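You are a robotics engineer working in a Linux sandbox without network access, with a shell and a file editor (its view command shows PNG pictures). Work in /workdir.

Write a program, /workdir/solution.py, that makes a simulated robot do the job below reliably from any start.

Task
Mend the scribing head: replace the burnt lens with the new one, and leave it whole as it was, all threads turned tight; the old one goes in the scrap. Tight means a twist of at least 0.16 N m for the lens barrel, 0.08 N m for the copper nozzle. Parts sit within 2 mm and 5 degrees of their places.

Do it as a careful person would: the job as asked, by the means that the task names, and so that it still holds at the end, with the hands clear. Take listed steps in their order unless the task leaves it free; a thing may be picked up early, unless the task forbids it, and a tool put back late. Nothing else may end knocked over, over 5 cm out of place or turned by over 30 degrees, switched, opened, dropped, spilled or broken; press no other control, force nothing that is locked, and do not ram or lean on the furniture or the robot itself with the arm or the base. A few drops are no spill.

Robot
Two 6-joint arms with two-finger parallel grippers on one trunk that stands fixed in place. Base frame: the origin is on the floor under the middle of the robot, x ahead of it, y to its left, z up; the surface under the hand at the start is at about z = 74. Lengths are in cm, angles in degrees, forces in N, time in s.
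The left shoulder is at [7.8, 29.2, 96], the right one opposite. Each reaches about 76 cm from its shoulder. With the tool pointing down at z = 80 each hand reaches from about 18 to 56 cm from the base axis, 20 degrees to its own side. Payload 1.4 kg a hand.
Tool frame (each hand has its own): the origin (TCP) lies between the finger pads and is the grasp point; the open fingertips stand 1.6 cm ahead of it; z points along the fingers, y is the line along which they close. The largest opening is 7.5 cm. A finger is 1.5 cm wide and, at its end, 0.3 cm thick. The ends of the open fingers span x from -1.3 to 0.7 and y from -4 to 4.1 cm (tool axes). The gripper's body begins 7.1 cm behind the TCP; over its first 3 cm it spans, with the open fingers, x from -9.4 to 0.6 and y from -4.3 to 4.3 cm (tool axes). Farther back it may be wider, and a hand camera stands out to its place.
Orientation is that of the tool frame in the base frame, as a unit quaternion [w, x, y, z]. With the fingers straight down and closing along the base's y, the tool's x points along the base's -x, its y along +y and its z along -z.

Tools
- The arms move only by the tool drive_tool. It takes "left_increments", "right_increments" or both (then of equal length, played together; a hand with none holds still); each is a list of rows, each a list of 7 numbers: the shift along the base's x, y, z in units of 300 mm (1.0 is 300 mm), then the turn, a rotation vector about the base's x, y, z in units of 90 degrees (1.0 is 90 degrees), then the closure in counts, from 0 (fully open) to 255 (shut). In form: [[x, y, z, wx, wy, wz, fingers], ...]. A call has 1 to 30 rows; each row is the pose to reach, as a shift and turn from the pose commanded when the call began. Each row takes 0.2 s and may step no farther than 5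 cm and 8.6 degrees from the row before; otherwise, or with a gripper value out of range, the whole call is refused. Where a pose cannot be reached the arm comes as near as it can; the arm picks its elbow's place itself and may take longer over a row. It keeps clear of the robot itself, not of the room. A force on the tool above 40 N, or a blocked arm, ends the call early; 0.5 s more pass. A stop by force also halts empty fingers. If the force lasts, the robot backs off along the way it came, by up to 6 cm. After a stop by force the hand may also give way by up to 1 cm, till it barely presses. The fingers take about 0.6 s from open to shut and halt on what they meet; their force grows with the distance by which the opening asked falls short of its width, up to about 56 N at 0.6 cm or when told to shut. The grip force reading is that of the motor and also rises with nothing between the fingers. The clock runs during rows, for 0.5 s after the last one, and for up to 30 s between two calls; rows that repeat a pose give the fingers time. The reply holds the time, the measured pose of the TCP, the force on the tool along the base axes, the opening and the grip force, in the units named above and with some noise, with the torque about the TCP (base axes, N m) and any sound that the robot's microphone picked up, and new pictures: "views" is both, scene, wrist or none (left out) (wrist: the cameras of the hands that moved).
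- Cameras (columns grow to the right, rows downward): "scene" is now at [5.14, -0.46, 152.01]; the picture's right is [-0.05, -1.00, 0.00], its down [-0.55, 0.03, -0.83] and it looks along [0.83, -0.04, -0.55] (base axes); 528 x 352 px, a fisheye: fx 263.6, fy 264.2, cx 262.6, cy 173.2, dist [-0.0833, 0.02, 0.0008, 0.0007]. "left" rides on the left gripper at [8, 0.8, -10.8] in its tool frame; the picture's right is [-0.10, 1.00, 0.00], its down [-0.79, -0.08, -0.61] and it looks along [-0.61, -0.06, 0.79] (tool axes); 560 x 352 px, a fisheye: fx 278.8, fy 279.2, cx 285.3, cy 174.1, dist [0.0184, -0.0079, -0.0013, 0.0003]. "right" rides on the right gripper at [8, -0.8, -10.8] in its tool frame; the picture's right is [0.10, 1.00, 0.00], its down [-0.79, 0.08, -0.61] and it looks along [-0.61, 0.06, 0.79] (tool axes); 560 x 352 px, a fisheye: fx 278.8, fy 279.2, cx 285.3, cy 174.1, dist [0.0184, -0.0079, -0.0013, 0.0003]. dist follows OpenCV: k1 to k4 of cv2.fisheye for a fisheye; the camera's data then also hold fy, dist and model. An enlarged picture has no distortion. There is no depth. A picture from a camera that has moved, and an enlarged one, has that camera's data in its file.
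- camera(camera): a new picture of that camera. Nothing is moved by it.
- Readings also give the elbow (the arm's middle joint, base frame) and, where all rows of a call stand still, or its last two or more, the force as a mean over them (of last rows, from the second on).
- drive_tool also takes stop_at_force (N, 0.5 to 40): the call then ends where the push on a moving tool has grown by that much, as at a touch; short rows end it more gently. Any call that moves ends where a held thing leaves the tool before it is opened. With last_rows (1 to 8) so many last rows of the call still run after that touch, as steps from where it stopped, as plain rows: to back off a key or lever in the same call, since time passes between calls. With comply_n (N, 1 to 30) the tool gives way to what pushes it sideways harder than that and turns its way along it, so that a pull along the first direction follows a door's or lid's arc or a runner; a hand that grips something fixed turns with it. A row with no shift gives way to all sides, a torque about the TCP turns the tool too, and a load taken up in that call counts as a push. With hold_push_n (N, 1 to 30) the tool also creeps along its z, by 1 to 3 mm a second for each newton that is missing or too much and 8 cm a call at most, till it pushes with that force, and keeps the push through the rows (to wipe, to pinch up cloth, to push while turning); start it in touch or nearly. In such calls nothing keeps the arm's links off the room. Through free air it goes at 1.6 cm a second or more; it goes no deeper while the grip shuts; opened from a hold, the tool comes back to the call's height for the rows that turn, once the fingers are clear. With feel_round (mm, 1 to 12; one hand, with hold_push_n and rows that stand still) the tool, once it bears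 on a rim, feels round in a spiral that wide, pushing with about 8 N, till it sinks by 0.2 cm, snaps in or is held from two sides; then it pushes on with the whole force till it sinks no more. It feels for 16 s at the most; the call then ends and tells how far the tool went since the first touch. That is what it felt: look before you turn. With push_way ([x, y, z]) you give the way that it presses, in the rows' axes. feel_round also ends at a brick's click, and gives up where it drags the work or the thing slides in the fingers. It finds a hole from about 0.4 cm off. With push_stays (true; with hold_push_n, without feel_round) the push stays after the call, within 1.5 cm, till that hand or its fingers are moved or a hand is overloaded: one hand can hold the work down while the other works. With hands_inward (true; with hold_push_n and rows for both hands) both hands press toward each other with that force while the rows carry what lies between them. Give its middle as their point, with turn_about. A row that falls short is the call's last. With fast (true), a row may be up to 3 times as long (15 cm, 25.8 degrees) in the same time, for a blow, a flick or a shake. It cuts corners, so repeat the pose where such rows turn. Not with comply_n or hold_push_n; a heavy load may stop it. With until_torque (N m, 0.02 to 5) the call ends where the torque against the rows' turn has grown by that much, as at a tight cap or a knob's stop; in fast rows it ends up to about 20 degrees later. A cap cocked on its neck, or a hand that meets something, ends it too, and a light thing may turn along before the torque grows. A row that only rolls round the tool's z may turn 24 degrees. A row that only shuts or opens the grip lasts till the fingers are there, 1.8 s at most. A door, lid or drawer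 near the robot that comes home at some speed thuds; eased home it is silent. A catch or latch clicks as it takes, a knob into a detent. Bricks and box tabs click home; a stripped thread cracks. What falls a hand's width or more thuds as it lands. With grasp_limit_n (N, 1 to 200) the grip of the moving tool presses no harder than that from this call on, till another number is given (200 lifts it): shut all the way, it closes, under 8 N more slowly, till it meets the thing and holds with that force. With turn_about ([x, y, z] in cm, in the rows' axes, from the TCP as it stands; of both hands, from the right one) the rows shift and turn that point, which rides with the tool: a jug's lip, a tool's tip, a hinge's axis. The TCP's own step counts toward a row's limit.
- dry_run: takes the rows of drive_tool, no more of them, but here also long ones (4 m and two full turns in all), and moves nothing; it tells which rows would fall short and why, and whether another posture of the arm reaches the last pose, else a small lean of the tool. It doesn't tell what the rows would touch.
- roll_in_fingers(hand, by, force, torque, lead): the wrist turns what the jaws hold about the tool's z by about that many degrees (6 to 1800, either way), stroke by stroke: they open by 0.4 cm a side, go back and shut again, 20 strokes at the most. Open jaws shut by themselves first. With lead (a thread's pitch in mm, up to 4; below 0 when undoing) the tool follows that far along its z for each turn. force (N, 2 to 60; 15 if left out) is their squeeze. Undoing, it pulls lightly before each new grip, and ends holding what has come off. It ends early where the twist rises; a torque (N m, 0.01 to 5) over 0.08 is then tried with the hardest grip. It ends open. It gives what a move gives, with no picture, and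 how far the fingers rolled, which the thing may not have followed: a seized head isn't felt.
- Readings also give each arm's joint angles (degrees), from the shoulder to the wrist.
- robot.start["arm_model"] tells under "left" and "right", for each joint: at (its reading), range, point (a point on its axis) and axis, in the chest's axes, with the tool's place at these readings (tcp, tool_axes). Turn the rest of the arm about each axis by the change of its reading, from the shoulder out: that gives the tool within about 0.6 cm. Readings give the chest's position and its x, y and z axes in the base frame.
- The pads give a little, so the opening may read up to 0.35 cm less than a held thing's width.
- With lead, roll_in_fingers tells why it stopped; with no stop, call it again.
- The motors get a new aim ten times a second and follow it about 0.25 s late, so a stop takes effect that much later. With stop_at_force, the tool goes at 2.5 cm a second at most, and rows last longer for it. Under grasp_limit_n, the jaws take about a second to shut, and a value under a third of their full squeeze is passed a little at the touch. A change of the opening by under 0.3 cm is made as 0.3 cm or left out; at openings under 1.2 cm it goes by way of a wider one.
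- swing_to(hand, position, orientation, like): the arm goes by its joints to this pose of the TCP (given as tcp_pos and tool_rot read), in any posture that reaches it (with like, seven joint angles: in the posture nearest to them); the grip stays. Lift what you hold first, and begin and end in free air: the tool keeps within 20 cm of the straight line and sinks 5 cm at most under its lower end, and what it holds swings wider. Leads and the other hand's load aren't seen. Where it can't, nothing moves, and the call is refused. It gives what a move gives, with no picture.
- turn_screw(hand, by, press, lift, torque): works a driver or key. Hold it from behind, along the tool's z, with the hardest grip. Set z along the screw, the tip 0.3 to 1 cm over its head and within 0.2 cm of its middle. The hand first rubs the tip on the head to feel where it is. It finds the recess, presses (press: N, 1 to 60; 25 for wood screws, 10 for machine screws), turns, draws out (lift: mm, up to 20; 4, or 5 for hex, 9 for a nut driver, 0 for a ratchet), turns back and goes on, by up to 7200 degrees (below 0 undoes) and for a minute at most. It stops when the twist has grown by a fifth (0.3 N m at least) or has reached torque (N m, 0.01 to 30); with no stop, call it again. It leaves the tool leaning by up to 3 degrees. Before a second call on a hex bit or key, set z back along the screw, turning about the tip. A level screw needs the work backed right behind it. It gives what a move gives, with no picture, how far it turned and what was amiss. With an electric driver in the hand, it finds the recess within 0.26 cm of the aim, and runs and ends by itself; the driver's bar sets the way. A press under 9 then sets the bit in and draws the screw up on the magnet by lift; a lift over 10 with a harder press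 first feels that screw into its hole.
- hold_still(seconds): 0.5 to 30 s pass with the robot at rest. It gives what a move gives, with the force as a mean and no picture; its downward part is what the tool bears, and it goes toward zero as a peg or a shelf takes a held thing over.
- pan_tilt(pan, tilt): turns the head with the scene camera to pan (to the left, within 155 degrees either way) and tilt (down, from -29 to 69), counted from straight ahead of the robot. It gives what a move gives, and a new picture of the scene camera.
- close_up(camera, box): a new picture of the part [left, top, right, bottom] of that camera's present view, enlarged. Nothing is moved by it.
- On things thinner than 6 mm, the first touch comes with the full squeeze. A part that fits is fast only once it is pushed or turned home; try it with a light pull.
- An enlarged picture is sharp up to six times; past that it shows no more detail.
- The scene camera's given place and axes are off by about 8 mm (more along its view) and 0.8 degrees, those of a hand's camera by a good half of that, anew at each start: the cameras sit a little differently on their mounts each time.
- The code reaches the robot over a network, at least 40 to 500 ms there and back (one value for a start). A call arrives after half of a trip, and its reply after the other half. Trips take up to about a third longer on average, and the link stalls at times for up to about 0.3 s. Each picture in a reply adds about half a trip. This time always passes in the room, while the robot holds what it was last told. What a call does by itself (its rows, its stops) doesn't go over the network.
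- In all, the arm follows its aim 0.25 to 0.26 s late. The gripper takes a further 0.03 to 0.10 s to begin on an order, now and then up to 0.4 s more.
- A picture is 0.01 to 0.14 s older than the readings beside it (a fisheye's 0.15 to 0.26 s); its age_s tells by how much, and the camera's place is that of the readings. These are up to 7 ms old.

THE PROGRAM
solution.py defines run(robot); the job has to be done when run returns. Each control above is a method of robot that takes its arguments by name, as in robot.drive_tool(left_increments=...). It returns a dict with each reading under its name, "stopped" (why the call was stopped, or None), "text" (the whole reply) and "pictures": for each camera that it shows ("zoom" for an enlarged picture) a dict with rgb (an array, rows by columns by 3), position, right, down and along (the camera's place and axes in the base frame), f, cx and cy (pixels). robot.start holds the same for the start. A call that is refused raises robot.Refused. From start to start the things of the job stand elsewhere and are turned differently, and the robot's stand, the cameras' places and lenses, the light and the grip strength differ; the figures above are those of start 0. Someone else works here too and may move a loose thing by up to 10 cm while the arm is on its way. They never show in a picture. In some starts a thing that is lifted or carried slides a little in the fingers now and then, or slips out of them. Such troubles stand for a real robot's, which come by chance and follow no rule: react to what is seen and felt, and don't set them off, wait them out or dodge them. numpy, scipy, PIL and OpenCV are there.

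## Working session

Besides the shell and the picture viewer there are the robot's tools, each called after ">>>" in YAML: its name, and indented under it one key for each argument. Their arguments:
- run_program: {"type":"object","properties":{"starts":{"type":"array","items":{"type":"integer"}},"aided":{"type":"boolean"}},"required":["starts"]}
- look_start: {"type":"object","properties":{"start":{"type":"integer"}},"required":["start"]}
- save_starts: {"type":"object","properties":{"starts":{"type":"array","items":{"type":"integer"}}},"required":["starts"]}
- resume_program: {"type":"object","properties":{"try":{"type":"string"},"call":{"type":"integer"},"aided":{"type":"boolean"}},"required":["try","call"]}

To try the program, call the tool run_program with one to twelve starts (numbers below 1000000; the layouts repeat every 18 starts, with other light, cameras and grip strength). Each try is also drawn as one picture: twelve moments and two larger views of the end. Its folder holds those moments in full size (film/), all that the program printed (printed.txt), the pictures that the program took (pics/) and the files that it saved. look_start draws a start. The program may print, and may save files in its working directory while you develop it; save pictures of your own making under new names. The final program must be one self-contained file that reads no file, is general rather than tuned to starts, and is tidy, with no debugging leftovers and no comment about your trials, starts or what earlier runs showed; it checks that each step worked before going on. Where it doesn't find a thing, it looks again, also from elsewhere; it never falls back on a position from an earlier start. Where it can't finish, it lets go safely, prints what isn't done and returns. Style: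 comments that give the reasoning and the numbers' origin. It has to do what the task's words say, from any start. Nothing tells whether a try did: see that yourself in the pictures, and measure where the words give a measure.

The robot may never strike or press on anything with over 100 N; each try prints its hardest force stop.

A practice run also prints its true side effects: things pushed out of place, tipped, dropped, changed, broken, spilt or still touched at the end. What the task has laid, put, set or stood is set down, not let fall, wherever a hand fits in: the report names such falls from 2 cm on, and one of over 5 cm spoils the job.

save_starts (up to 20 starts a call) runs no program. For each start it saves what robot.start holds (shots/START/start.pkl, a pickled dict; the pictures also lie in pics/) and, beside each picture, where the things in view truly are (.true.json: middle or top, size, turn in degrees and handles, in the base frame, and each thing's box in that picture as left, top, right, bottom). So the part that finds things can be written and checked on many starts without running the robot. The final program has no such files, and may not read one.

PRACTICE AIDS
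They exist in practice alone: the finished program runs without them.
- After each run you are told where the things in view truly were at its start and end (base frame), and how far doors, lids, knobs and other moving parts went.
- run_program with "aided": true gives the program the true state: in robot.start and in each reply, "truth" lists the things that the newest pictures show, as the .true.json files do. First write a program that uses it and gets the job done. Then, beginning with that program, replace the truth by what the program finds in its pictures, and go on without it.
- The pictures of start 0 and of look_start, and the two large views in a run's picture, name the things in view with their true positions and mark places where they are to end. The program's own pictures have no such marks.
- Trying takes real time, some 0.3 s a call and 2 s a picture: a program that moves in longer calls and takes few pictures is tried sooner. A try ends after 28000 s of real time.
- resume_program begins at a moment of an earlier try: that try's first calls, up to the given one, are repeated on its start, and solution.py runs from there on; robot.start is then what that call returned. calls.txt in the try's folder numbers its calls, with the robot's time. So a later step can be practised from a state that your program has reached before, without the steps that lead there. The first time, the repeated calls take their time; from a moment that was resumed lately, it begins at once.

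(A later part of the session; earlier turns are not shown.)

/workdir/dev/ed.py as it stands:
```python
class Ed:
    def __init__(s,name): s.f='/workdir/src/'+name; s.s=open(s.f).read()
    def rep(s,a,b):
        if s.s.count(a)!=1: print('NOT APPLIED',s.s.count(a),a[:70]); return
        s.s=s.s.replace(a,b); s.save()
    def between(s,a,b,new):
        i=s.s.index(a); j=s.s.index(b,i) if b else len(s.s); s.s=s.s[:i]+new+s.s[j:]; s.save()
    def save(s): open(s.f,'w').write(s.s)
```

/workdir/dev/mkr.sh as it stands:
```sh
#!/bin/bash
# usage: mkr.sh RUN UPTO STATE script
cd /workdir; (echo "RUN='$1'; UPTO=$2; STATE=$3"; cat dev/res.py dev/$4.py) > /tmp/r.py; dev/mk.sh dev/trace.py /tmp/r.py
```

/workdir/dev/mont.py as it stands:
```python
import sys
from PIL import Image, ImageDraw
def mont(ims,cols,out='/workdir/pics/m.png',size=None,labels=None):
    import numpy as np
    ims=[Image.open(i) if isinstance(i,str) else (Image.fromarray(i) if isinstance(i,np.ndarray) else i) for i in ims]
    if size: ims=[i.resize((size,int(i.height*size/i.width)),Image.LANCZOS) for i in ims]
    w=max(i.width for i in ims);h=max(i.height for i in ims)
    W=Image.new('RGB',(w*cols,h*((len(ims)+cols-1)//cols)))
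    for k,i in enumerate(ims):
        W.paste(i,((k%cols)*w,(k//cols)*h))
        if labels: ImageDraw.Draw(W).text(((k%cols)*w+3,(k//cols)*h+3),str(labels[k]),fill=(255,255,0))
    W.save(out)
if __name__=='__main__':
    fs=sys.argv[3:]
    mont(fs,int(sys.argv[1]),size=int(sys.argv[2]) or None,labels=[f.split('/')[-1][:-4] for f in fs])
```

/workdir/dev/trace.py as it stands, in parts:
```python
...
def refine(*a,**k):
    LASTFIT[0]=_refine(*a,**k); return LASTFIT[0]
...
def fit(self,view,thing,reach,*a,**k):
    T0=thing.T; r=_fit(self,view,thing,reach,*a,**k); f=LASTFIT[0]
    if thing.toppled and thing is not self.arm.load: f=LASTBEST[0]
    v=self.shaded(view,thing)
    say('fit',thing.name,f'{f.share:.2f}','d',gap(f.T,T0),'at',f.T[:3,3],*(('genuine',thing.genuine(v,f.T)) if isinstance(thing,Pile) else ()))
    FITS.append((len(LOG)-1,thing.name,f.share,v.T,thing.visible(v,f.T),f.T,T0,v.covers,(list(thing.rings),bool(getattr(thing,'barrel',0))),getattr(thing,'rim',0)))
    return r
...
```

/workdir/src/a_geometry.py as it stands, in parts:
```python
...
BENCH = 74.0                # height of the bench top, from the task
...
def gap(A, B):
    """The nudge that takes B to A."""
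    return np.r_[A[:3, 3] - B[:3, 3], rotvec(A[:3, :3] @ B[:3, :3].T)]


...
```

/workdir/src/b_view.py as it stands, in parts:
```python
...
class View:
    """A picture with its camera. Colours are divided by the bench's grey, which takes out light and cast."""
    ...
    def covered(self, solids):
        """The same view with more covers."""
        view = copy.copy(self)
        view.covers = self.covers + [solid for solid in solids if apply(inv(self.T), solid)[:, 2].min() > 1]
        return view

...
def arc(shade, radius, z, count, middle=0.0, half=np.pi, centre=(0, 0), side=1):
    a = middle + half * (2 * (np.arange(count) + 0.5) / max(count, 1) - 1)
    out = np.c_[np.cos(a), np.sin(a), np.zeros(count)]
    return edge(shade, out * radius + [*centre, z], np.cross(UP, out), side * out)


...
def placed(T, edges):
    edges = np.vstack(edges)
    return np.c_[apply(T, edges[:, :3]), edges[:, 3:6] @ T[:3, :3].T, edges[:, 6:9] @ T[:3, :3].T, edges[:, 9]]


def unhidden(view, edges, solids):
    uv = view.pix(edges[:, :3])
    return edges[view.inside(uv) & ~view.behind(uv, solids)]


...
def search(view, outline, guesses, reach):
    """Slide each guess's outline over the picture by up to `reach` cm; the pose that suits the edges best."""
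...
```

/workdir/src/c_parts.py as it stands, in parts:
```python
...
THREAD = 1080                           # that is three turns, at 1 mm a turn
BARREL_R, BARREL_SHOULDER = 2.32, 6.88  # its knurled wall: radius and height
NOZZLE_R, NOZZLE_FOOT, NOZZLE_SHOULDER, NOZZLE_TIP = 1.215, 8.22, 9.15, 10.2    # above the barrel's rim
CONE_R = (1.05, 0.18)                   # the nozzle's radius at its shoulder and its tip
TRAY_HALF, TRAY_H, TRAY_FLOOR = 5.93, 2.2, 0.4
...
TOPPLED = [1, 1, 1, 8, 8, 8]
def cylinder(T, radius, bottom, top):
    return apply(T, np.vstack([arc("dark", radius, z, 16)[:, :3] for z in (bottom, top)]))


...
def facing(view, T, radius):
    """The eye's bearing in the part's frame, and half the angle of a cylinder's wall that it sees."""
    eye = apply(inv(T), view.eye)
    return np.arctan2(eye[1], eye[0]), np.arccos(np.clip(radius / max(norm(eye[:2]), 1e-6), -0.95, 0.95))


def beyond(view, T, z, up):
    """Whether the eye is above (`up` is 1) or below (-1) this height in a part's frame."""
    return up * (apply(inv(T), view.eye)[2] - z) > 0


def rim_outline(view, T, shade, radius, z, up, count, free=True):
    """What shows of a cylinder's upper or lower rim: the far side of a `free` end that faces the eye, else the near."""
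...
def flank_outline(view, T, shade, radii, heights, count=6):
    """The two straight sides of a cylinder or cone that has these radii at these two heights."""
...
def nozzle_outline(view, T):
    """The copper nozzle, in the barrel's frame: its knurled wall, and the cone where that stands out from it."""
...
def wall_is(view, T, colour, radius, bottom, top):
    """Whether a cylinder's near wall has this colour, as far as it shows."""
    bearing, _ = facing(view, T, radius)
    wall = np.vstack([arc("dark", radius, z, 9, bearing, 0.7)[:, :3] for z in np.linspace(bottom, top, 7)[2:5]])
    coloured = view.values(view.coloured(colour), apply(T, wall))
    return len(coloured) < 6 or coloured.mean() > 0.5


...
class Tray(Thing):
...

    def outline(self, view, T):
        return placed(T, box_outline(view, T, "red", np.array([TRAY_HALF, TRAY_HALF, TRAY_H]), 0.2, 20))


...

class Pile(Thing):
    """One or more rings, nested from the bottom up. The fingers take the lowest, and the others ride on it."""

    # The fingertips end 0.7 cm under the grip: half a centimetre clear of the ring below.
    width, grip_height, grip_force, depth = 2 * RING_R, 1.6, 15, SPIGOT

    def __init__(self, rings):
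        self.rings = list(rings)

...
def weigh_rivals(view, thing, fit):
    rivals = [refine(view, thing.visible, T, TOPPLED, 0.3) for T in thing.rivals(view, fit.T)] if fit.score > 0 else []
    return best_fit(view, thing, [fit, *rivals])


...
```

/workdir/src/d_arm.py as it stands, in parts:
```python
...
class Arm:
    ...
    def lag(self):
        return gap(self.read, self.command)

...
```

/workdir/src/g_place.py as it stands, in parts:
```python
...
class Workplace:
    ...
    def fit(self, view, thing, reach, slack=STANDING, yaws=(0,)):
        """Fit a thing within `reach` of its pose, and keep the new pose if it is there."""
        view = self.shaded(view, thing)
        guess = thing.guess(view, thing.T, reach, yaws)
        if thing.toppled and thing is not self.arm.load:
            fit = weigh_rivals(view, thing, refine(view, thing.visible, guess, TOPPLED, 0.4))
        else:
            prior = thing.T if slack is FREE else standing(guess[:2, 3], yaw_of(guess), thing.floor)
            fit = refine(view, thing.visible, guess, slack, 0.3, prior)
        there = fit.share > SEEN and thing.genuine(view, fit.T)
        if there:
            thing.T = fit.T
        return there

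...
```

View /workdir/pics/m.png

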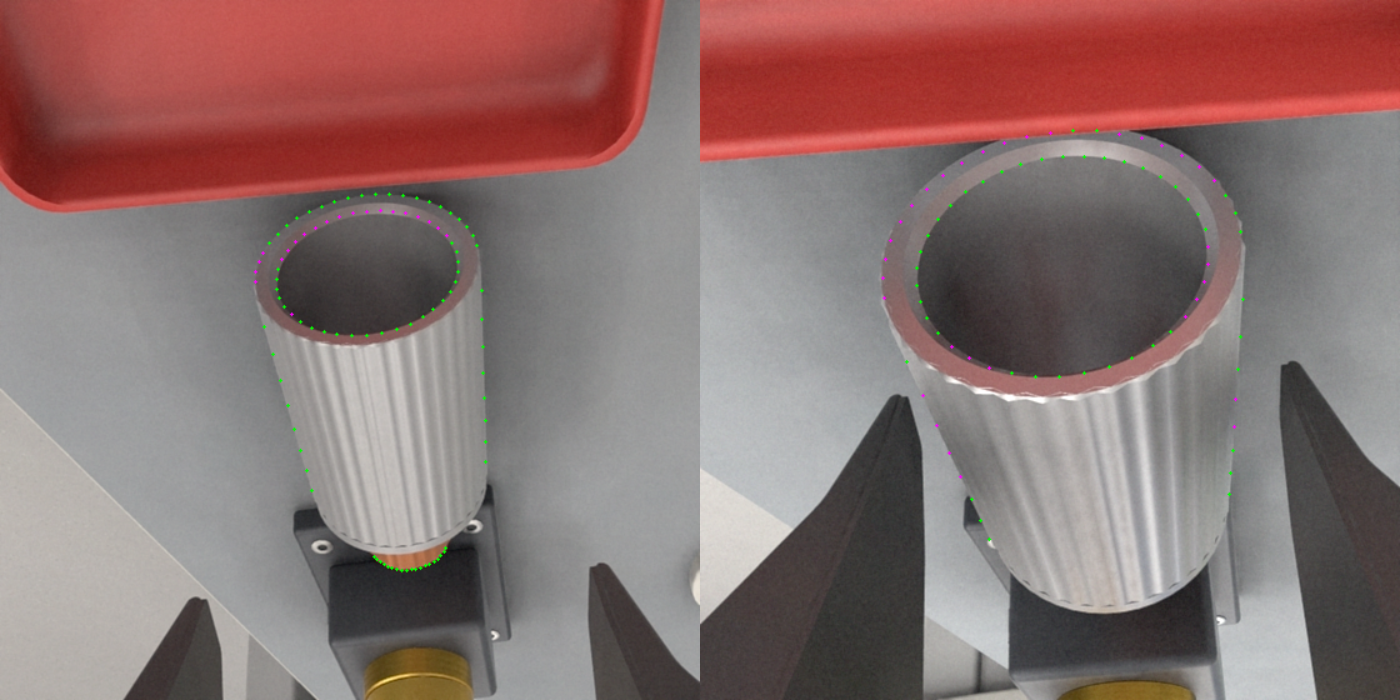

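```bash
cd /workdir/dev; cat > m9.py <<'E'
from tools import *
d='/workdir/runs/027_start96'
L=pickle.load(open(d+'/log.pkl','rb')); F=pickle.load(open(d+'/fits.pkl','rb'))
V=[]
for i in (81,83,86,88):
    f=[f for f in F if f[0]==i][0]; v=View(L[i][2]['pictures']['zoom']); v.T=f[3]; V.append((v,f[5]))
def ol(view,T,r,z,r2):
    b=facing(view,T,r)[0]
    return np.vstack([placed(T,[arc('light',r,z,20,b+np.pi,1.5,side=-1),arc('light',r2,0,16,b,1.1,side=-1)]),flank_outline(view,T,'light',[BARREL_R]*2,[0,BARREL_SHOULDER],8)]+([unhidden(view,nozzle_outline(view,T),[cylinder(T,BARREL_R,0,BARREL_SHOULDER)])]))
for r,z,r2 in itertools.product((1.8,1.85),(0.15,0.2),(1.95,2.0,2.03)):
    o=lambda view,T:ol(view,T,r,z,r2); out=[]
    for v,T in V:
        fit=refine(v,o,search(v,o,[T],0.8),TOPPLED,0.4); out.append(f'{fit.share:.2f} {gap(fit.T,T).round(1)}')
    print(r,z,r2,*out)
E
OMP_NUM_THREADS=1 python3 m9.py
```

```text
1.8 0.15 1.95 1.00 [ 0.1 -0.1  0.1  1.   0.6 -0.1] 0.85 [ 0.1 -0.2  0.1  0.8  0.6 -0.2] 1.00 [ 0.1 -0.1  0.1  0.6  0.4 -0. ] 0.90 [ 0.1 -0.3  0.   0.5  0.4 -0.1]
1.8 0.15 2.0 1.00 [ 0.1 -0.1 -0.   0.6  0.5 -0.1] 0.87 [ 0.1 -0.3 -0.   0.4  0.2 -0.1] 1.00 [ 0.1 -0.2 -0.   0.2  0.2 -0. ] 0.90 [ 0.1 -0.3 -0.1  0.  -0.  -0.1]
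1.8 0.15 2.03 1.00 [ 0.1 -0.2 -0.1  0.4  0.3 -0.1] 0.85 [ 0.1 -0.3 -0.1  0.   0.  -0. ] 1.00 [ 0.1 -0.2 -0.1 -0.   0.1 -0. ] 0.90 [ 0.1 -0.3 -0.1 -0.4 -0.2 -0. ]
1.8 0.2 1.95 1.00 [ 0.  -0.   0.2  1.3  0.7 -0.1] 0.83 [ 0.  -0.2  0.1  1.2  0.8 -0.2] 1.00 [ 0.  -0.   0.2  0.9  0.5 -0. ] 0.85 [ 0.  -0.2  0.1  0.8  0.6 -0.3]
1.8 0.2 2.0 1.00 [ 0.  -0.1  0.1  0.9  0.4 -0.1] 0.85 [ 0.1 -0.2  0.   0.8  0.4 -0.1] 1.00 [ 0.  -0.1  0.1  0.5  0.2 -0. ] 0.92 [ 0.1 -0.3 -0.   0.4  0.2 -0.2]
1.8 0.2 2.03 1.00 [ 0.1 -0.1  0.   0.6  0.4 -0.1] 0.83 [ 0.1 -0.2 -0.   0.4  0.2 -0. ] 1.00 [ 0.1 -0.1  0.1  0.3  0.1  0. ] 0.88 [ 0.1 -0.3 -0.1  0.  -0.  -0.1]
1.85 0.15 1.95 1.00 [ 0.1 -0.2 -0.   0.7  0.6 -0.1] 0.88 [ 0.1 -0.3 -0.   0.6  0.4 -0.1] 1.00 [ 0.1 -0.2 -0.   0.3  0.3 -0. ] 0.96 [ 0.1 -0.4 -0.   0.2  0.1 -0.1]
1.85 0.15 2.0 1.00 [ 0.1 -0.2 -0.1  0.3  0.3 -0.1] 0.88 [ 0.1 -0.3 -0.1  0.1  0.  -0. ] 1.00 [ 0.1 -0.3 -0.1 -0.1  0.1  0. ] 0.96 [ 0.1 -0.4 -0.1 -0.4 -0.2 -0. ]
1.85 0.15 2.03 1.00 [ 0.1 -0.3 -0.2  0.1  0.2 -0.1] 0.88 [ 0.1 -0.4 -0.1 -0.3 -0.3 -0.1] 1.00 [ 0.2 -0.3 -0.2 -0.3 -0.1  0. ] 0.71 [ 0.1 -0.2  0.2  2.2  1.3 -0.5]
1.85 0.2 1.95 1.00 [ 0.1 -0.1  0.1  1.   0.6 -0.1] 0.87 [ 0.1 -0.3  0.   1.   0.6 -0.2] 1.00 [ 0.1 -0.1  0.1  0.6  0.4 -0. ] 0.94 [ 0.1 -0.3 -0.   0.6  0.4 -0.2]
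1.85 0.2 2.0 1.00 [ 0.1 -0.1  0.   0.6  0.5 -0.1] 0.88 [ 0.1 -0.3 -0.   0.5  0.2 -0.1] 1.00 [ 0.1 -0.2  0.   0.2  0.2 -0. ] 0.94 [ 0.1 -0.3 -0.1  0.1  0.  -0.1]
1.85 0.2 2.03 1.00 [ 0.1 -0.2 -0.1  0.4  0.3 -0.1] 0.87 [ 0.1 -0.3 -0.1  0.1  0.  -0. ] 1.00 [ 0.1 -0.2 -0.   0.   0.1 -0. ] 0.94 [ 0.1 -0.3 -0.1 -0.3 -0.2 -0. ]
```

```bash
cd /workdir/dev; cat > /tmp/e.py <<'E'
import sys; sys.path.insert(0,'/workdir/dev')
from ed import Ed
e=Ed('c_parts.py')
e.between('''    def outline(self, view, T):
        """Grey metal hardly''','''class Pile(Thing):''','''    def body(self, view, T):
        """What hides the nozzle from an eye that is nearer the open end."""
        return [cylinder(T, BARREL_R, 0, BARREL_SHOULDER)] * int(beyond(view, T, NOZZLE_FOOT, -1))

    def outline(self, view, T):
        """Grey metal hardly shows against the bench: what does is the nozzle, the rim before the head, and the dark bore."""
        if not self.toppled:
            rim = rim_outline(view, T, "light", BARREL_R, 0, -1, 30 * (T[2, 3] > BENCH + 3.5), free=False)
            return np.vstack([nozzle_outline(view, T), rim])
        edges = [unhidden(view, nozzle_outline(view, T), self.body(view, T)),
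                 flank_outline(view, T, "light", [BARREL_R] * 2, [0, BARREL_SHOULDER], 8)]
        if beyond(view, T, -3, -1):
            near = facing(view, T, BARREL_R)[0]
            edges.append(placed(T, [arc("light", BARREL_BORE, 0.2, 20, near + np.pi, 1.5, side=-1),
                                    arc("light", BARREL_BORE + 0.17, 0, 16, near, 1.1, side=-1)]))
        return np.vstack(edges)

    def genuine(self, view, T):
        view = view.covered(self.body(view, T)) if self.toppled else view
        return wall_is(view, T, "copper", NOZZLE_R, NOZZLE_FOOT, NOZZLE_SHOULDER)


''')
e.rep('''BARREL_R, BARREL_SHOULDER = 2.32, 6.88  # its knurled wall: radius and height
''','''BARREL_R, BARREL_SHOULDER = 2.32, 6.88  # its knurled wall: radius and height
BARREL_BORE = 1.83                      # its radius inside a chamfer of 0.2 cm
''')
e=Ed('g_place.py')
e.rep('''            fit = weigh_rivals(view, thing, refine(view, thing.visible, guess, TOPPLED, 0.4))
''','''            fit = refine(view, thing.visible, guess, TOPPLED, 0.4)
            if reach > 2:       # a clear view from above: another attitude may turn out to suit it much better
                fit.score += 5
                fit = weigh_rivals(view, thing, fit)
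''')
E
python3 /tmp/e.py; sed -i 's/if thing.toppled and thing is not self.arm.load: f=LASTBEST/if thing.toppled and thing is not self.arm.load and reach>2: f=LASTBEST/' trace.py; ./mkr.sh 021_start96 165 3 r4
```

```text
(no output)
```

>>> resume_program:
  try: "021_start96"
  call: 165
  aided: true

```text
start 96: the program ran to its end; ended at 899 s after 293 calls; force stops 0; side effects: none; picture: runs/028_start96/film.png
truly, at the start (base frame, cm): scribing head middle [47.6, 3.4, 76.6], turned -56.0 degrees; lens middle [53.4, 13.4, 74.9], turned -118.0 degrees; lens barrel middle [47.6, 3.4, 82.7], turned -56.0 degrees; copper nozzle middle [47.6, 3.4, 87.5], turned -56.0 degrees; scrap top [36.5, 22.0, 74.4], turned 119.0 degrees; scrap tray middle [36.5, 22.0, 75.1], turned -61.0 degrees; leaflet middle [59.2, 35.5, 88.3], turned -45.0 degrees; lens coaster middle [59.8, 8.8, 74.3], turned -45.0 degrees
truly, at the end (base frame, cm): scribing head middle [48.7, 1.8, 76.6], turned -53.0 degrees; lens middle [48.7, 1.8, 79.7], turned -129.0 degrees; spacer ring middle [48.7, 1.8, 81.1], turned -53.0 degrees; cover window middle [48.7, 1.8, 82.5], turned -53.0 degrees; gas ring middle [48.7, 1.8, 83.9], turned -53.0 degrees; lens barrel middle [48.7, 1.8, 82.7], turned 153.0 degrees; copper nozzle middle [48.7, 1.8, 87.5], turned 153.0 degrees; burnt lens middle [36.9, 21.9, 75.3], turned 61.0 degrees; scrap top [36.5, 22.0, 74.4], turned 119.0 degrees; scrap tray middle [36.5, 22.0, 75.1], turned -61.0 degrees; leaflet middle [59.2, 35.5, 88.3], turned -45.0 degrees
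Trouble: the barrel is not where or as it was.
The head is mended.
```

```bash
cd /workdir; sed -n '/RESUMED/,/tighten/p' runs/028_start96/dbg.txt | sed -n '/pick barrel/,$p' | cut -c1-200 | sed 's/lens \[47.*gas \[[^]]*\]/../' | head -90
```

```text
  53  pick barrel t None
  54   route 7 to [39.95 16.38 85.95] hd -61 lean 24 clear 3.2
  56   fit barrel 0.00 d [0. 0. 0. 0. 0. 0.] at [39.93 16.41 76.53]
  56   !! the barrel is not where or as it was
  58  lag [ 0.28 -0.21 -0.01  0.24 -0.09  0.21] F [ 0.4  0.2 -1. ] M 0.02 hd -60.4 z 91.49
  58  inspect  t 440.0
  58   route 5 to [40.89  7.64 91.84] hd -33 lean 15 clear 5.1
  59   lag [ 0.1  -0.52  0.04  0.14 -0.16 -0.06] F [-2.9  0.8 -0.2] M -0.02 hd -32.6 z 91.88
  60   fit head 0.59 d [ 0.1   0.11  0.04  0.07 -0.34  0.23] at [47.16  3.88 73.92]
  60   fit head 0.60 d [ 0.1   0.11  0.03 -0.08  0.05  0.12] at [47.17  3.88 73.91]
  60   check False ['new', 'spa', 'cov', 'gas'] True askew False
  60   fit head 0.97 d [0.07 0.13 0.06 0.21 0.4  0.16] at [47.13  3.9  73.94]
  60   fit head 0.98 d [ 0.03 -0.01 -0.01 -0.11 -0.56  0.06] at [47.16  3.89 73.93]
  60   fit gas ring 0.99 d [ 0.09 -0.03 -0.03 -0.05  0.84 -0.  ] at [47.2   3.82 82.9 ] genuine True
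  60   check True ['new', 'spa', 'cov', 'gas'] False askew False
  60    TRUE head [47.7, 3.3, 76.6] y-55 t0; .. y-55 t0; barrel [47.0, 14.3, 76.3
  60  find_missing  t None
  64   spot barrel 0 [46.6 14.4 76.6] axis [ 0.5  -0.87  0.  ] toppled True
  64   scan True [('barrel', 0, [44.1, 18.8, 76.5])]
  64    TRUE head [47.7, 3.3, 76.6] y-55 t0; .. y-55 t0; barrel [47.0, 14.3, 76.3
  64  pick barrel t None
  65   route 5 to [44.21 18.56 85.97] hd -60 lean 23 clear 5.3
  66   lag [ 0.21 -0.26 -0.19  0.44 -0.41  0.14] F [-1.1  0.7  1.3] M 0.0 hd -59.8 z 85.78
  67   fit barrel 1.00 d [-0.09 -0.08 -0.1   1.29  0.79 -0.12] at [43.97 18.72 76.45]
  69   fit barrel 0.94 d [ 0.01 -0.17 -0.01 -0.25 -0.16  0.03] at [43.99 18.56 76.43]
  70   lag [ 0.32 -0.23  0.02 -0.01  0.08  0.02] F [ 0.7 -0.6  1.2] M -0.01 hd -60.0 z 77.3
  71   lag [ 0.25 -0.27 -0.13  0.02 -0.02  0.07] F [ 2.4 -1.3 -0.4] M -0.01 hd -60.0 z 77.15
  72   lag [ 0.33 -0.29 -0.1   0.07 -0.22  0.13] F [ 2.5 -1.3 -1.1] M 0.04 hd -59.9 z 77.28
  73   squeeze (45, 4.64) True 4.52
  74   lag [-0.02 -0.06 -0.37  0.27  0.45  0.19] F [-0.9  1.1 -2.6] M -0.02 hd -59.9 z 79.03
  74  set_down barrel t 475.1
  74   route 15 to [39.82 10.86 79.28] hd -121 lean 23 clear 1.3
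  75   lag [ 0.06 -0.16 -0.38  0.26 -0.39  0.17] F [ 2.3 -1.6 -1.9] M -0.02 hd -121.0 z 78.9
  76   fit barrel 0.86 d [ 0.15 -0.06  0.01 -0.1   0.06  0.13] at [42.01 14.05 77.98]
  78   lag [ 0.1  -0.17  0.27  0.34  0.04  0.21] F [0.22 0.16 6.08] M 0.02 hd -121.1 z 77.28
  81   fit barrel 0.93 d [ 0.17  0.06  0.19  0.99 -0.61  0.4 ] at [41.97 14.31 76.51]
  81    TRUE head [47.7, 3.3, 76.6] y-55 t0; .. y-55 t0; barrel [40.2, 10.1, 76.3
  81  pick barrel t None
  82   route 9 to [36.05  4.38 83.49] hd -121 lean 46 clear 3.6
  83   lag [ 0.2  -0.39 -0.08 -0.28 -0.23 -0.24] F [-1.7  3.6  0. ] M 0.03 hd -121.1 z 83.41
  84   fit barrel 0.98 d [ 0.03 -0.31  0.32 -1.15  0.68  0.28] at [42.01 14.   76.84]
  86   fit barrel 0.92 d [-0.06  0.14 -0.12 -0.54  0.31  0.1 ] at [41.94 14.14 76.71]
  89   lag [ 0.24 -0.2   0.08  0.26 -0.52 -0.28] F [-0.8  2.3  1.1] M -0.02 hd -120.4 z 77.54
  90   squeeze (45, 4.64) True 4.56
  91   lag [ 0.19 -0.41 -0.42 -0.43  0.1  -0.3 ] F [ 0.5 -1.  -2.8] M -0.02 hd -120.4 z 79.06
  91  set_down barrel t 530.9
  91   route 27 to [38.69 10.34 80.93] hd -39 lean 45 clear 1.8
  92   lag [-0.24  0.05 -0.29  1.05  1.27 -0.16] F [-0.7  0.5  0.3] M 0.0 hd -39.4 z 80.66
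  93   fit barrel 0.87 d [ 0.2  -0.02  0.03 -0.55 -0.97 -0.01] at [39.01 10.02 75.75]
  94   lag [-0.3   0.01 -0.26  0.81  1.16  0.09] F [-0.9  1.5 -0.5] M 0.03 hd -39.2 z 79.37
  95   lag [ 0.14 -0.11  0.18  0.39  0.38  0.17] F [-8.09  4.58 13.29] M 0.11 hd -39.1 z 78.84
  97   lag [ 0.28 -0.35 -0.    0.09 -0.3   0.37] F [ 1.3 -1.7 -0.2] M -0.02 hd -38.9 z 85.28
  98   fit barrel 0.89 d [ 0.14 -0.08 -0.1  -0.1  -0.06  0.  ] at [39.3  9.8 73.9]
  98    TRUE head [47.7, 3.3, 76.6] y-55 t0; .. y-55 t0; barrel [40.0, 9.3, 78.4]
  98  pick barrel head t None
  99   route 5 to [37.03 11.2  87.95] hd -31 lean 15 clear 2.8
 100   lag [ 0.25 -0.21  0.06  0.07 -0.3  -0.21] F [-2.3  1.9 -1.2] M -0.05 hd -31.5 z 88.01
 101   fit barrel 1.00 d [ 0.02 -0.12  0.15 -0.24 -0.47  0.01] at [39.32  9.69 74.06]
 103   fit barrel 0.94 d [-0.02  0.09  0.    0.34  0.58  0.01] at [39.29  9.77 74.06]
 104   lag [ 0.19 -0.25  0.05  0.16 -0.05 -0.07] F [-2.4  2.4  0. ] M 0.0 hd -31.3 z 79.28
 106   squeeze (45, 4.64) True 4.62
 107  put_on barrel t 561.5
 107   route 12 to [46.84  4.01 91.33] hd -32 lean 15 clear 1.5
 108   lag [ 0.1  -0.38 -0.14 -0.04  0.27  0.04] F [-3.   2.7 -2.6] M -0.02 hd -32.4 z 91.18
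 109   fit barrel 0.82 d [ 0.02  0.04  0.01 -0.07 -0.32 -0.  ] at [47.23  3.54 86.09]
 109   fit head 0.94 d [-0.14 -0.07  0.25 -0.04  0.63 -0.44] at [47.02  3.82 74.17]
 109   off [ 0.18 -0.27  7.32]
 111   fit barrel 0.82 d [ 0.03 -0.01 -0.    0.1  -0.01  0.  ] at [47.11  3.67 85.24]
 111   fit head 0.96 d [ 0.07  0.03  0.   -0.11 -0.01  0.05] at [47.09  3.85 74.17]
 111   off [-0.   -0.17  6.47]
 113   fit barrel 0.82 d [-0.   -0.   -0.02  0.    0.06  0.  ] at [47.08  3.85 85.05]
 113   fit head 0.95 d [ 0.09  0.09  0.05 -0.08 -0.06  0.14] at [47.18  3.93 74.22]
 113   off [-0.11 -0.08  6.23]
 114   lag [ 0.   -0.22 -0.24  0.44  0.31  0.01] F [ 2.8 -2.1 -2.1] M 0.03 hd -32.5 z 90.37
 115   fit barrel 0.82 d [-0.03  0.03  0.04  0.02 -0.05  0.  ] at [47.13  3.81 85.29]
 115   fit head 0.95 d [-0.02  0.   -0.    0.03  0.05 -0.  ] at [47.16  3.93 74.22]
 115   off [-0.05 -0.13  6.47]
 116   lag [ 0.   -0.2  -0.27  0.53  0.36 -0.04] F [ 0.6  0.  -2.5] M 0.01 hd -32.5 z 90.37
 117   fit barrel 0.82 d [ 0.   -0.    0.   -0.1   0.03  0.  ] at [47.18  3.91 85.3 ]
 117   fit head 0.95 d [-0.01  0.01  0.01 -0.05 -0.01 -0.04] at [47.15  3.94 74.23]
 117   off [ 0.01 -0.03  6.47]
 121   lag [ 0.05 -0.1   0.04  0.17  0.3  -0.1 ] F [-0.07 -0.67 -0.56] M 0.03 hd -32.6 z 84.02
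 122   fit barrel 1.00 d [ 0.02 -0.04 -0.03  0.03  0.15  0.01] at [47.27  3.93 78.92]
 122   fit head 1.00 d [ 0.01 -0.06 -0.11  0.05 -0.06 -0.02] at [47.15  3.89 74.12]
 122   off [0.1  0.05 0.2 ]
 123   lag [ 0.14 -0.18 -0.34  0.28  0.3   0.06] F [-0.5  0.  -2.7] M 0.01 hd -32.4 z 90.31
 124   lag [ 0.24 -0.18 -0.06  0.15  0.06 -0.06] F [-3.   2.6 -3.5] M 0.01 hd -32.5 z 90.27
 125   fit barrel 0.82 d [-0.03  0.01  0.02 -0.02 -0.06  0.  ] at [47.38  3.73 85.19]
 125   fit head 0.95 d [-0.14 -0.13  0.04 -0.19  0.4  -0.27] at [47.01  3.76 74.16]
 125   off [ 0.32 -0.04  6.43]
```

```bash
cd /workdir; sed -n '/^ 125   off/,$p' runs/028_start96/dbg.txt | grep -E "TRUE|fit head|off|release|twist|tighten" | cut -c1-110 | head -60
```

```text
 125   off [ 0.32 -0.04  6.43]
 127   fit head 0.95 d [ 0.01 -0.    0.06 -0.08 -0.06 -0.02] at [47.02  3.76 74.21]
 127   off [0.15 0.08 6.29]
 129   fit head 0.95 d [ 0.07  0.1  -0.05 -0.03  0.02  0.17] at [47.08  3.85 74.17]
 129   off [-0.12  0.04  6.43]
 131   fit head 0.96 d [ 0.05  0.03  0.02  0.01 -0.03  0.05] at [47.14  3.88 74.19]
 131   off [-0.03 -0.02  6.61]
 136   fit head 1.00 d [-0.09 -0.11 -0.05  0.26 -0.34 -0.01] at [47.05  3.77 74.14]
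 136   off [-0.03  0.01  0.03]
 139   fit head 1.00 d [ 0.05  0.13 -0.02  0.03 -0.21  0.13] at [47.1   3.91 74.12]
 139   fit head 1.00 d [ 0.02 -0.01 -0.03  0.03 -0.4   0.02] at [47.12  3.9  74.08]
 139    TRUE head [47.7, 3.4, 76.6] y-55 t0; lens [47.7, 3.3, 79.7] y-132 t0; spacer [47.6, 3.3, 81.1] y-56 t0
 139  tighten barrel t None
 142   fit head 1.00 d [-0.11 -0.24  0.05 -0.05  0.37 -0.37] at [47.01  3.66 74.13]
 144   fit head 1.00 d [-0.    0.2  -0.06  0.14 -0.09  0.22] at [47.    3.85 74.08]
 153   fit head 0.99 d [-0.11 -0.19  0.    0.09  0.1  -0.1 ] at [46.89  3.66 74.08]
 155   release: undone 904 dragged 0 k 14.566666666666668
 160   fit head 0.99 d [ 0.04  0.02 -0.02  0.04  0.07 -0.27] at [46.93  3.68 74.06]
 163   release: undone 696 dragged 0 k 14.566666666666668
 168   fit head 0.95 d [ 0.21 -0.06  0.03 -0.03 -0.06 -2.65] at [47.14  3.62 74.09]
 171   release: undone 491 dragged -3 k 14.566666666666668
 176   fit head 0.94 d [ 0.01 -0.03  0.02  0.   -0.04 -0.5 ] at [47.15  3.59 74.11]
 179   release: undone 284 dragged -4 k 14.566666666666668
 184   fit head 0.92 d [-0.01 -0.02 -0.06  0.01  0.   -0.26] at [47.14  3.57 74.05]
 187   release: undone 76 dragged -4 k 14.566666666666668
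 229   twist True undone -66
 232   fit head 0.40 d [ 0.33 -1.15  0.07  0.64  1.17  7.97] at [47.46  2.42 74.13]
 232   fit head 0.85 d [  0.73  -1.41   0.05  -0.17  -0.03 -48.84] at [47.87  2.16 74.1 ]
 235   release: undone -17 dragged -53 k 14.566666666666668
 240   fit head 0.53 d [  0.24   0.17   0.04   0.03  -0.09 -14.2 ] at [48.1   2.33 74.14]
 240   fit head 0.99 d [ 0.24  0.18  0.04 -0.27 -0.06 56.46] at [48.11  2.33 74.14]
 243   release: undone -21 dragged 4 k 14.566666666666668
 253   twist True undone -37
 256   fit head 1.00 d [-0.05 -0.17 -0.04  0.05  0.06 -1.54] at [48.06  2.17 74.11]
 258   release: undone -35 dragged 2 k 14.566666666666668
 260    TRUE head [48.7, 1.8, 76.6] y-53 t0; lens [48.7, 1.8, 79.7] y-129 t0; spacer [48.6, 1.8, 81.1] y-53 t0
 260  tighten nozzle t 820.1
 263   fit head 0.99 d [0.03 0.07 0.01 0.18 0.31 0.04] at [48.09  2.24 74.12]
 265   fit head 1.00 d [ 0.08  0.15  0.01  0.03 -0.08  0.17] at [48.17  2.39 74.13]
 278   twist True undone -4
 281   fit head 0.99 d [ 0.04 -0.    0.02 -0.12 -0.01 -0.09] at [48.21  2.39 74.14]
 284   release: undone -4 dragged 2 k 11.033333333333333
 286    TRUE head [48.7, 1.8, 76.6] y-53 t0; lens [48.7, 1.8, 79.7] y-129 t0; spacer [48.7, 1.8, 81.1] y-53 t0
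 304    TRUE head [48.7, 1.8, 76.6] y-53 t0; lens [48.7, 1.8, 79.7] y-129 t0; spacer [48.7, 1.8, 81.1] y-53 t0
 307    TRUE head [48.7, 1.8, 76.6] y-53 t0; lens [48.7, 1.8, 79.7] y-129 t0; spacer [48.7, 1.8, 81.1] y-53 t0
```

```bash
cd /workdir; sed -n '/^ 187   release/,/^ 260 /p' runs/028_start96/dbg.txt | cut -c1-130 | head -70
```

```text
 187   release: undone 76 dragged -4 k 14.566666666666668
 188   squeeze (56, 4.64) True 4.62
 189   lag [ 0.14 -0.    0.46  0.4   0.29  0.47] F [-7.4  3.8  5.1] M 0.0 hd 46.3 z 83.38
 190   lag [ 0.11 -0.05  0.72  0.4   0.29  0.47] F [-0.31  0.51  8.97] M -0.02 hd 46.3 z 83.37
 191   lag [ 0.09 -0.07  0.72  0.35  0.24  0.57] F [ 1.6 -0.5  9.7] M 0.01 hd 44.9 z 83.37
 192   lag [ 0.08 -0.06  0.7   0.3   0.19  0.67] F [ 0.2 -0.7  9.7] M 0.0 hd 43.5 z 83.35
 193   lag [ 0.1  -0.05  0.71  0.39  0.2   0.57] F [1.1 0.  9.6] M -0.01 hd 41.9 z 83.36
 194   lag [ 0.13 -0.05  0.73  0.52  0.27  0.69] F [ 0.4 -0.6  8.5] M 0.02 hd 35.0 z 83.38
 195   lag [ 0.1  -0.06  0.7   0.56  0.14  0.21] F [-4.4  3.6  6.7] M 0.04 hd 27.5 z 83.34
 196   lag [ 0.11 -0.05  0.73  0.46  0.26  0.32] F [1.4 0.  9.1] M 0.05 hd 20.6 z 83.38
 197   lag [ 0.1  -0.03  0.71  0.47  0.34  0.65] F [-2.7  2.8  8.5] M 0.08 hd 14.0 z 83.35
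 198   lag [ 0.07 -0.01  0.68  0.32  0.24  1.36] F [ 0.1  1.1 10.2] M 0.1 hd 7.7 z 83.33
 199   lag [ 0.09 -0.01  0.66  0.35  0.34  1.55] F [ 2.7 -1.7 10. ] M 0.17 hd 0.8 z 83.3
 200   lag [ 0.07 -0.    0.62  0.36  0.24  1.75] F [-4.9  2.8  9.3] M 0.3 hd -6.0 z 83.27
 201   lag [ 0.1  -0.02  0.64  0.3   0.25  1.85] F [-4.3  4.   8.4] M 0.26 hd -7.3 z 83.29
 202   lag [ 0.14 -0.01  0.62  0.36  0.    1.75] F [-4.1  3.4  9.7] M 0.26 hd -9.0 z 83.27
 203   lag [ 0.27 -0.05  0.62  0.38  0.1   1.28] F [-5.1  5.2 10. ] M 0.14 hd -10.9 z 83.27
 204   lag [ 0.44 -0.1   0.65  0.03 -0.6   2.35] F [ 1.7  0.1 11.9] M 0.37 hd -16.9 z 83.28
 205   lag [ 0.45 -0.08  0.61 -0.06 -0.61  2.44] F [ 0.7 -0.9 10.3] M 0.32 hd -18.3 z 83.24
 206   lag [ 0.47 -0.07  0.59  0.26 -0.72  1.31] F [ 1.2 -0.4  9.7] M 0.16 hd -20.9 z 83.22
 207   lag [ 0.61 -0.14  0.59 -0.19 -0.97  2.76] F [ 1.7 -0.2  8. ] M 0.36 hd -26.4 z 83.21
 208   lag [ 0.71 -0.2   0.62 -0.18 -1.27  2.49] F [ 5.  -0.5  9.4] M 0.31 hd -28.2 z 83.24
 209   lag [ 0.75 -0.24  0.6  -0.52 -1.48  2.17] F [ 2.  -0.6  6.7] M 0.31 hd -30.0 z 83.22
 210   lag [ 0.88 -0.35  0.61 -0.35 -1.71  1.7 ] F [1.2 0.2 7.4] M 0.2 hd -32.0 z 83.23
 211   lag [ 0.91 -0.38  0.62 -0.6  -1.91  2.32] F [0.1 2.8 4.4] M 0.28 hd -32.9 z 83.23
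 212   lag [ 1.09 -0.44  0.62 -0.63 -1.99  1.67] F [-1.7  2.9  4.7] M 0.18 hd -35.0 z 83.23
 213   lag [ 0.97 -0.69  0.69 -1.44 -2.21  1.93] F [ 5.3 -4.2  6.4] M 0.27 hd -41.7 z 83.29
 214   lag [ 0.95 -0.76  0.62 -1.55 -1.95  2.52] F [-1.4  0.3  4.6] M 0.29 hd -42.6 z 83.22
 215   lag [ 1.   -0.82  0.63 -1.51 -2.06  2.06] F [0.2 1.  5.1] M 0.24 hd -44.6 z 83.23
 216   lag [ 1.12 -0.88  0.65 -1.52 -2.28  1.61] F [-2.5  1.4  2.4] M 0.22 hd -46.5 z 83.25
 217   lag [ 1.07 -0.93  0.65 -1.75 -2.03  1.31] F [ 0.7 -0.8  4.5] M 0.21 hd -48.3 z 83.25
 218   lag [ 1.06 -0.92  0.66 -1.76 -1.95  1.67] F [-1.8 -0.3  2.5] M 0.22 hd -49.5 z 83.25
 219   lag [ 1.07 -0.91  0.64 -1.77 -1.79  1.39] F [-2.6  1.3  3.8] M 0.2 hd -51.3 z 83.23
 220   lag [ 0.94 -1.    0.62 -1.85 -1.8   1.86] F [-1.4  0.1  4.9] M 0.18 hd -52.3 z 83.21
 221   lag [ 0.98 -1.08  0.62 -2.05 -1.6   1.85] F [-3.   2.   2.8] M 0.3 hd -59.3 z 83.21
 222   lag [ 0.94 -1.06  0.63 -2.24 -1.52  2.55] F [-2.2 -0.3  3.4] M 0.42 hd -60.1 z 83.23
 223   lag [ 0.8  -1.13  0.64 -2.26 -1.64  2.21] F [ 2.4 -2.8  6.3] M 0.34 hd -61.9 z 83.24
 224   lag [ 0.76 -1.13  0.63 -2.22 -1.47  2.5 ] F [ 0.4 -1.8  5.7] M 0.4 hd -63.1 z 83.23
 225   lag [ 0.79 -1.12  0.62 -2.4  -1.43  2.9 ] F [-2.5 -1.2  4. ] M 0.49 hd -64.2 z 83.22
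 226   lag [ 0.79 -1.12  0.62 -2.32 -1.35  2.79] F [-2.39  0.26  4.83] M 0.45 hd -64.3 z 83.22
 227   lag [ 0.76 -1.18  0.63 -2.31 -1.34  2.69] F [-3.6  0.9  4.7] M 0.44 hd -65.9 z 83.22
 228   lag [ 0.77 -1.14  0.62 -2.34 -1.28  3.03] F [-0.6 -0.1  6.3] M 0.55 hd -67.1 z 83.21
 229   lag [ 0.77 -1.14  0.62 -2.33 -1.28  2.93] F [-1.03 -0.8   6.24] M 0.46 hd -67.2 z 83.21
 229   twist True undone -66
 230   TEXT ["left hand out of reach, approached as far as the arm can: row 1 (row 1: the arm can't take that pose from this postu
 232   fit head 0.40 d [ 0.33 -1.15  0.07  0.64  1.17  7.97] at [47.46  2.42 74.13]
 232   fit head 0.85 d [  0.73  -1.41   0.05  -0.17  -0.03 -48.84] at [47.87  2.16 74.1 ]
 233   lag [ 0.17 -0.26  0.14 -1.31 -2.72  2.67] F [-5.3  4.  -0.1] M -0.04 hd -29.7 z 83.81
 234   lag [ 0.22 -0.28  0.22 -1.1  -2.8   3.2 ] F [-4.7  2.2  0. ] M -0.02 hd -30.7 z 83.82
 235   lag [ 0.24 -0.25  0.17 -0.9  -2.6   3.3 ] F [-3.1  1.1  0.5] M 0.03 hd -31.6 z 83.69
 235   release: undone -17 dragged -53 k 14.566666666666668
 236   squeeze (56, 4.64) True 4.56
 237   lag [-0.02 -0.16 -0.31  1.43 -1.4   2.66] F [-1.7  2.4 -4.2] M -0.05 hd 22.8 z 83.62
 239   lag [ 0.23 -0.25 -0.06 -0.9  -2.32  3.08] F [ 2.  -2.   0.5] M 0.04 hd -29.3 z 83.62
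 240   fit head 0.53 d [  0.24   0.17   0.04   0.03  -0.09 -14.2 ] at [48.1   2.33 74.14]
 240   fit head 0.99 d [ 0.24  0.18  0.04 -0.27 -0.06 56.46] at [48.11  2.33 74.14]
 241   lag [ 0.31 -0.13  0.01 -0.97 -2.4   3.19] F [-1.   0.6 -0.8] M 0.05 hd -29.2 z 83.74
 242   lag [ 0.3  -0.22  0.25 -1.19 -2.88  3.27] F [-3.3  1.6 -0.6] M 0.02 hd -31.0 z 83.96
 243   lag [ 0.24 -0.24  0.25 -1.11 -2.76  2.99] F [-4.6  1.5  0. ] M 0.0 hd -32.0 z 83.82
 243   release: undone -21 dragged 4 k 14.566666666666668
 244   squeeze (56, 4.64) True 4.62
 245   lag [-0.02 -0.02  0.85 -0.73 -2.09  1.29] F [-1.45  1.15 13.84] M -0.22 hd -31.1 z 83.56
 246   lag [-0.02 -0.02  0.83 -1.06 -2.2   2.65] F [-5.9  3.7 13.4] M -0.02 hd -31.3 z 83.53
 247   lag [-0.03 -0.04  0.83 -1.19 -2.03  3.88] F [-8.2  4.7 11.6] M 0.18 hd -31.5 z 83.53
 248   lag [-0.03 -0.07  0.85 -1.29 -1.98  4.78] F [-1.5  0.4 13.2] M 0.26 hd -32.1 z 83.55
 249   lag [-0.03 -0.12  0.83 -1.55 -1.93  5.04] F [-5.5  4.3 11.8] M 0.32 hd -33.3 z 83.53
 250   lag [ 0.02 -0.12  0.83 -1.85 -1.76  5.04] F [-4.1  2.  11.2] M 0.29 hd -34.8 z 83.53
 251   lag [ 0.06 -0.17  0.81 -1.65 -1.82  3.68] F [ 0.  -0.8 13.9] M 0.16 hd -37.7 z 83.51
 252   lag [ 0.13 -0.26  0.74 -2.12 -1.46  6.12] F [-8.3  4.6 10.6] M 0.52 hd -42.2 z 83.43
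 253   lag [ 0.15 -0.26  0.75 -1.99 -1.54  5.89] F [-5.33  2.72 10.96] M 0.46 hd -42.5 z 83.44
```

```bash
cd /workdir; grep -m1 "^ 230   TEXT" runs/028_start96/dbg.txt | cut -c1-600; cat > /tmp/st.py <<'E'
import re,glob,numpy as np
for d in sorted(glob.glob('/workdir/runs/019_*')+glob.glob('/workdir/runs/021_*')):
    t=open(d+'/dbg.txt').read()
    m=re.search(r'tighten barrel(.*?)tighten nozzle(.*?)(pick|leave)',t,re.S)
    if not m: continue
    out=[]
    for seg in m.group(1),m.group(2):
        s=seg[:seg.rindex('twist True')]; s=s[s.rindex('squeeze'):]
        rows=re.findall(r'lag \[([^\]]*)\] F \[([^\]]*)\] M (\S+)',s)
        F=np.array([[float(x) for x in r[1].split()] for r in rows]); lag=np.array([[float(x) for x in r[0].split()] for r in rows]); M=[float(r[2]) for r in rows]
        out.append(f"Fz {np.median(F[:,2]):.0f} max {F[:,2].max():.0f} lag {np.median(lag[:,2]):.2f} Mmax {max(M):.2f} n {len(rows)} "+re.findall(r'undone \S+ dragged \S+ k ....',seg)[-1])
    print(d[-8:],' | '.join(out), 'OOR' if 'out of reach' in t else '')
E
python3 /tmp/st.py
```

```text
 230   TEXT ["left hand out of reach, approached as far as the arm can: row 1 (row 1: the arm can't take that pose from this posture; short by 0.0 cm and 4.0 degrees)"]
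_start54 Fz 12 max 14 lag 0.75 Mmax 0.48 n 18 undone -11 dragged -6 k 15.0 | Fz 8 max 9 lag 0.32 Mmax 0.23 n 5 undone -1 dragged -6 k 14.2 
_start55 Fz 14 max 15 lag 0.57 Mmax 0.56 n 16 undone -6 dragged -2 k 20.3 | Fz 8 max 12 lag 0.29 Mmax 0.32 n 11 undone -11 dragged -3 k 20.3 
_start57 Fz 12 max 15 lag 0.74 Mmax 0.63 n 23 undone 1 dragged -1 k 14.8 | Fz 7 max 11 lag 0.40 Mmax 0.29 n 9 undone -4 dragged -1 k 18.6 OOR
_start58 Fz 20 max 21 lag 0.32 Mmax 0.59 n 17 undone -3 dragged -1 k 30.0 | Fz 11 max 20 lag 0.13 Mmax 0.24 n 7 undone -3 dragged -1 k 30.0 
_start62 Fz 15 max 16 lag 0.74 Mmax 0.66 n 16 undone 4 dragged 5 k 12.7 | Fz 8 max 13 lag 0.33 Mmax 0.25 n 6 undone -1 dragged 4 k 21.9 
_start63 Fz 11 max 14 lag 0.67 Mmax 0.47 n 20 undone -2 dragged -2 k 17.5 | Fz 6 max 9 lag 0.33 Mmax 0.34 n 10 undone -11 dragged -3 k 15.7 
start100 Fz 11 max 13 lag 0.46 Mmax 0.47 n 16 undone -14 dragged -4 k 22.1 | Fz 6 max 13 lag 0.22 Mmax 0.31 n 19 undone -15 dragged -5 k 20.9 
start101 Fz 10 max 15 lag 0.53 Mmax 0.54 n 25 undone -18 dragged -4 k 21.0 | Fz 7 max 11 lag 0.35 Mmax 0.48 n 10 undone -10 dragged -5 k 18.6 
start102 Fz 11 max 13 lag 0.55 Mmax 0.63 n 16 undone -9 dragged -4 k 19.4 | Fz 7 max 9 lag 0.31 Mmax 0.25 n 8 undone -2 dragged -5 k 15.1 
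start103 Fz 15 max 17 lag 0.63 Mmax 0.52 n 15 undone -7 dragged -2 k 17.8 | Fz 7 max 10 lag 0.27 Mmax 0.27 n 8 undone -2 dragged -3 k 17.0 
start104 Fz 16 max 18 lag 0.55 Mmax 0.61 n 19 undone -9 dragged -3 k 20.7 | Fz 7 max 13 lag 0.29 Mmax 0.35 n 10 undone -11 dragged -3 k 21.9 
start105 Fz 15 max 18 lag 0.70 Mmax 0.57 n 18 undone -15 dragged 0 k 14.7 | Fz 7 max 11 lag 0.41 Mmax 0.30 n 13 undone -5 dragged -1 k 18.3 
start106 Fz 13 max 14 lag 0.31 Mmax 0.57 n 17 undone -7 dragged -2 k 26.2 | Fz 7 max 14 lag 0.17 Mmax 0.22 n 9 undone -4 dragged -2 k 23.3 OOR
start107 Fz 14 max 16 lag 0.55 Mmax 0.61 n 21 undone -14 dragged -1 k 20.5 | Fz 8 max 13 lag 0.35 Mmax 0.24 n 6 undone -2 dragged -2 k 21.0 
start113 Fz 13 max 15 lag 0.38 Mmax 0.66 n 16 undone -9 dragged -1 k 25.5 | Fz 8 max 15 lag 0.28 Mmax 0.27 n 6 undone -2 dragged -1 k 25.7 
_start97 Fz 15 max 16 lag 0.59 Mmax 0.53 n 17 undone -6 dragged 4 k 19.1 | Fz 8 max 12 lag 0.29 Mmax 0.36 n 8 undone -3 dragged 4 k 19.9 
_start99 Fz 14 max 16 lag 0.86 Mmax 0.73 n 22 undone -10 dragged -4 k 12.4 | Fz 7 max 8 lag 0.40 Mmax 0.50 n 16 undone -14 dragged -6 k 13.7 
```

```bash
cd /workdir; for r in 019_start57 021_start106; do grep -B3 -A5 "out of reach" runs/$r/dbg.txt | cut -c1-260; echo; done; grep -h "TEXT" runs/0{19,20,21,27,28}_*/dbg.txt | sed 's/^ *[0-9]* *//; s/[0-9.]\+/N/g' | cut -c1-170 | sort | uniq -c | sort -rn | head
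```

```text
 227   lag [-0.03  0.15  0.74  0.22 -0.81  3.32] F [-1.2 -2.6 12.8] M 0.63 hd 78.2 z 83.41
 228   lag [-0.03  0.15  0.74  0.24 -0.63  3.18] F [-2.11 -2.49 12.22] M 0.6 hd 78.1 z 83.41
 228   twist True undone 0
 229   TEXT ["right hand out of reach, approached as far as the arm can: row 1 (row 1: the arm can't take that pose from this posture; short by 0.0 cm and 3.0 degrees)"]
 231   fit head 0.95 d [ 0.01  0.11  0.02 -0.26 -0.31 -1.39] at [47.17 -8.14 74.1 ]
 233   release: undone 1 dragged -1 k 14.816666666666668
 235    TRUE scribing head [47.2, -8.3, 76.6] y-146 t0; lens [47.1, -8.2, 79.7] y176 t0; lens barrel [47.2, -8.3, 82.7] y-85 t0; spacer ring [47.1, -8.3, 81.1] y-145 t0; cover window [47.1, -8.3, 82.5] y-145 t0; gas ring [47.1, -8.3, 83.9] y-144 t0; burnt lens
 235  tighten nozzle t 422.5
 236   route 12 to [47.76 -9.41 92.61] hd 116 lean 15 clear 2.6

 228   lag [ 0.06  0.06  0.31  0.42 -0.21  3.87] F [-2.4 -0.8 14. ] M 0.57 hd 94.2 z 83.45
 229   lag [ 0.07  0.07  0.31  0.42 -0.21  3.87] F [-1.66 -0.76 12.79] M 0.54 hd 94.2 z 83.45
 229   twist True undone -9
 230   TEXT ["right hand out of reach, approached as far as the arm can: row 1 (row 1: the arm can't take that pose from this posture; short by 0.0 cm and 3.0 degrees)"]
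 232   fit head 0.97 d [ 0.02  0.14 -0.02 -0.13 -0.13 -1.72] at [ 31.18 -11.43  74.07]
 234   release: undone -7 dragged -2 k 26.299999999999997
 236    TRUE scribing head [31.1, -11.5, 76.6] y-21 t0; lens [31.0, -11.5, 79.7] y-160 t0; lens barrel [31.1, -11.5, 82.7] y50 t0; spacer ring [30.9, -11.5, 81.1] y-17 t0; cover window [30.9, -11.5, 82.5] y-17 t0; gas ring [30.9, -11.5, 83.9] y-17 t0; burnt le
 236  tighten nozzle t 363.9
 237   route 14 to [ 32.28 -12.33  92.59] hd 140 lean 15 clear 2.5

      3 TEXT ['stopped in row N (right hand): the torque grew by the amount asked; the commanded pose is now the measured one']
      2 TEXT ["right hand out of reach, approached as far as the arm can: row N (row N: the arm can't take that pose from this posture; short by N cm and N degrees)"]
      1 TEXT ['stopped in row N (left hand): the torque grew by the amount asked; the commanded pose is now the measured one']
      1 TEXT ["left hand out of reach, approached as far as the arm can: row N (row N: the arm can't take that pose from this posture; short by N cm and N degrees)"]
```

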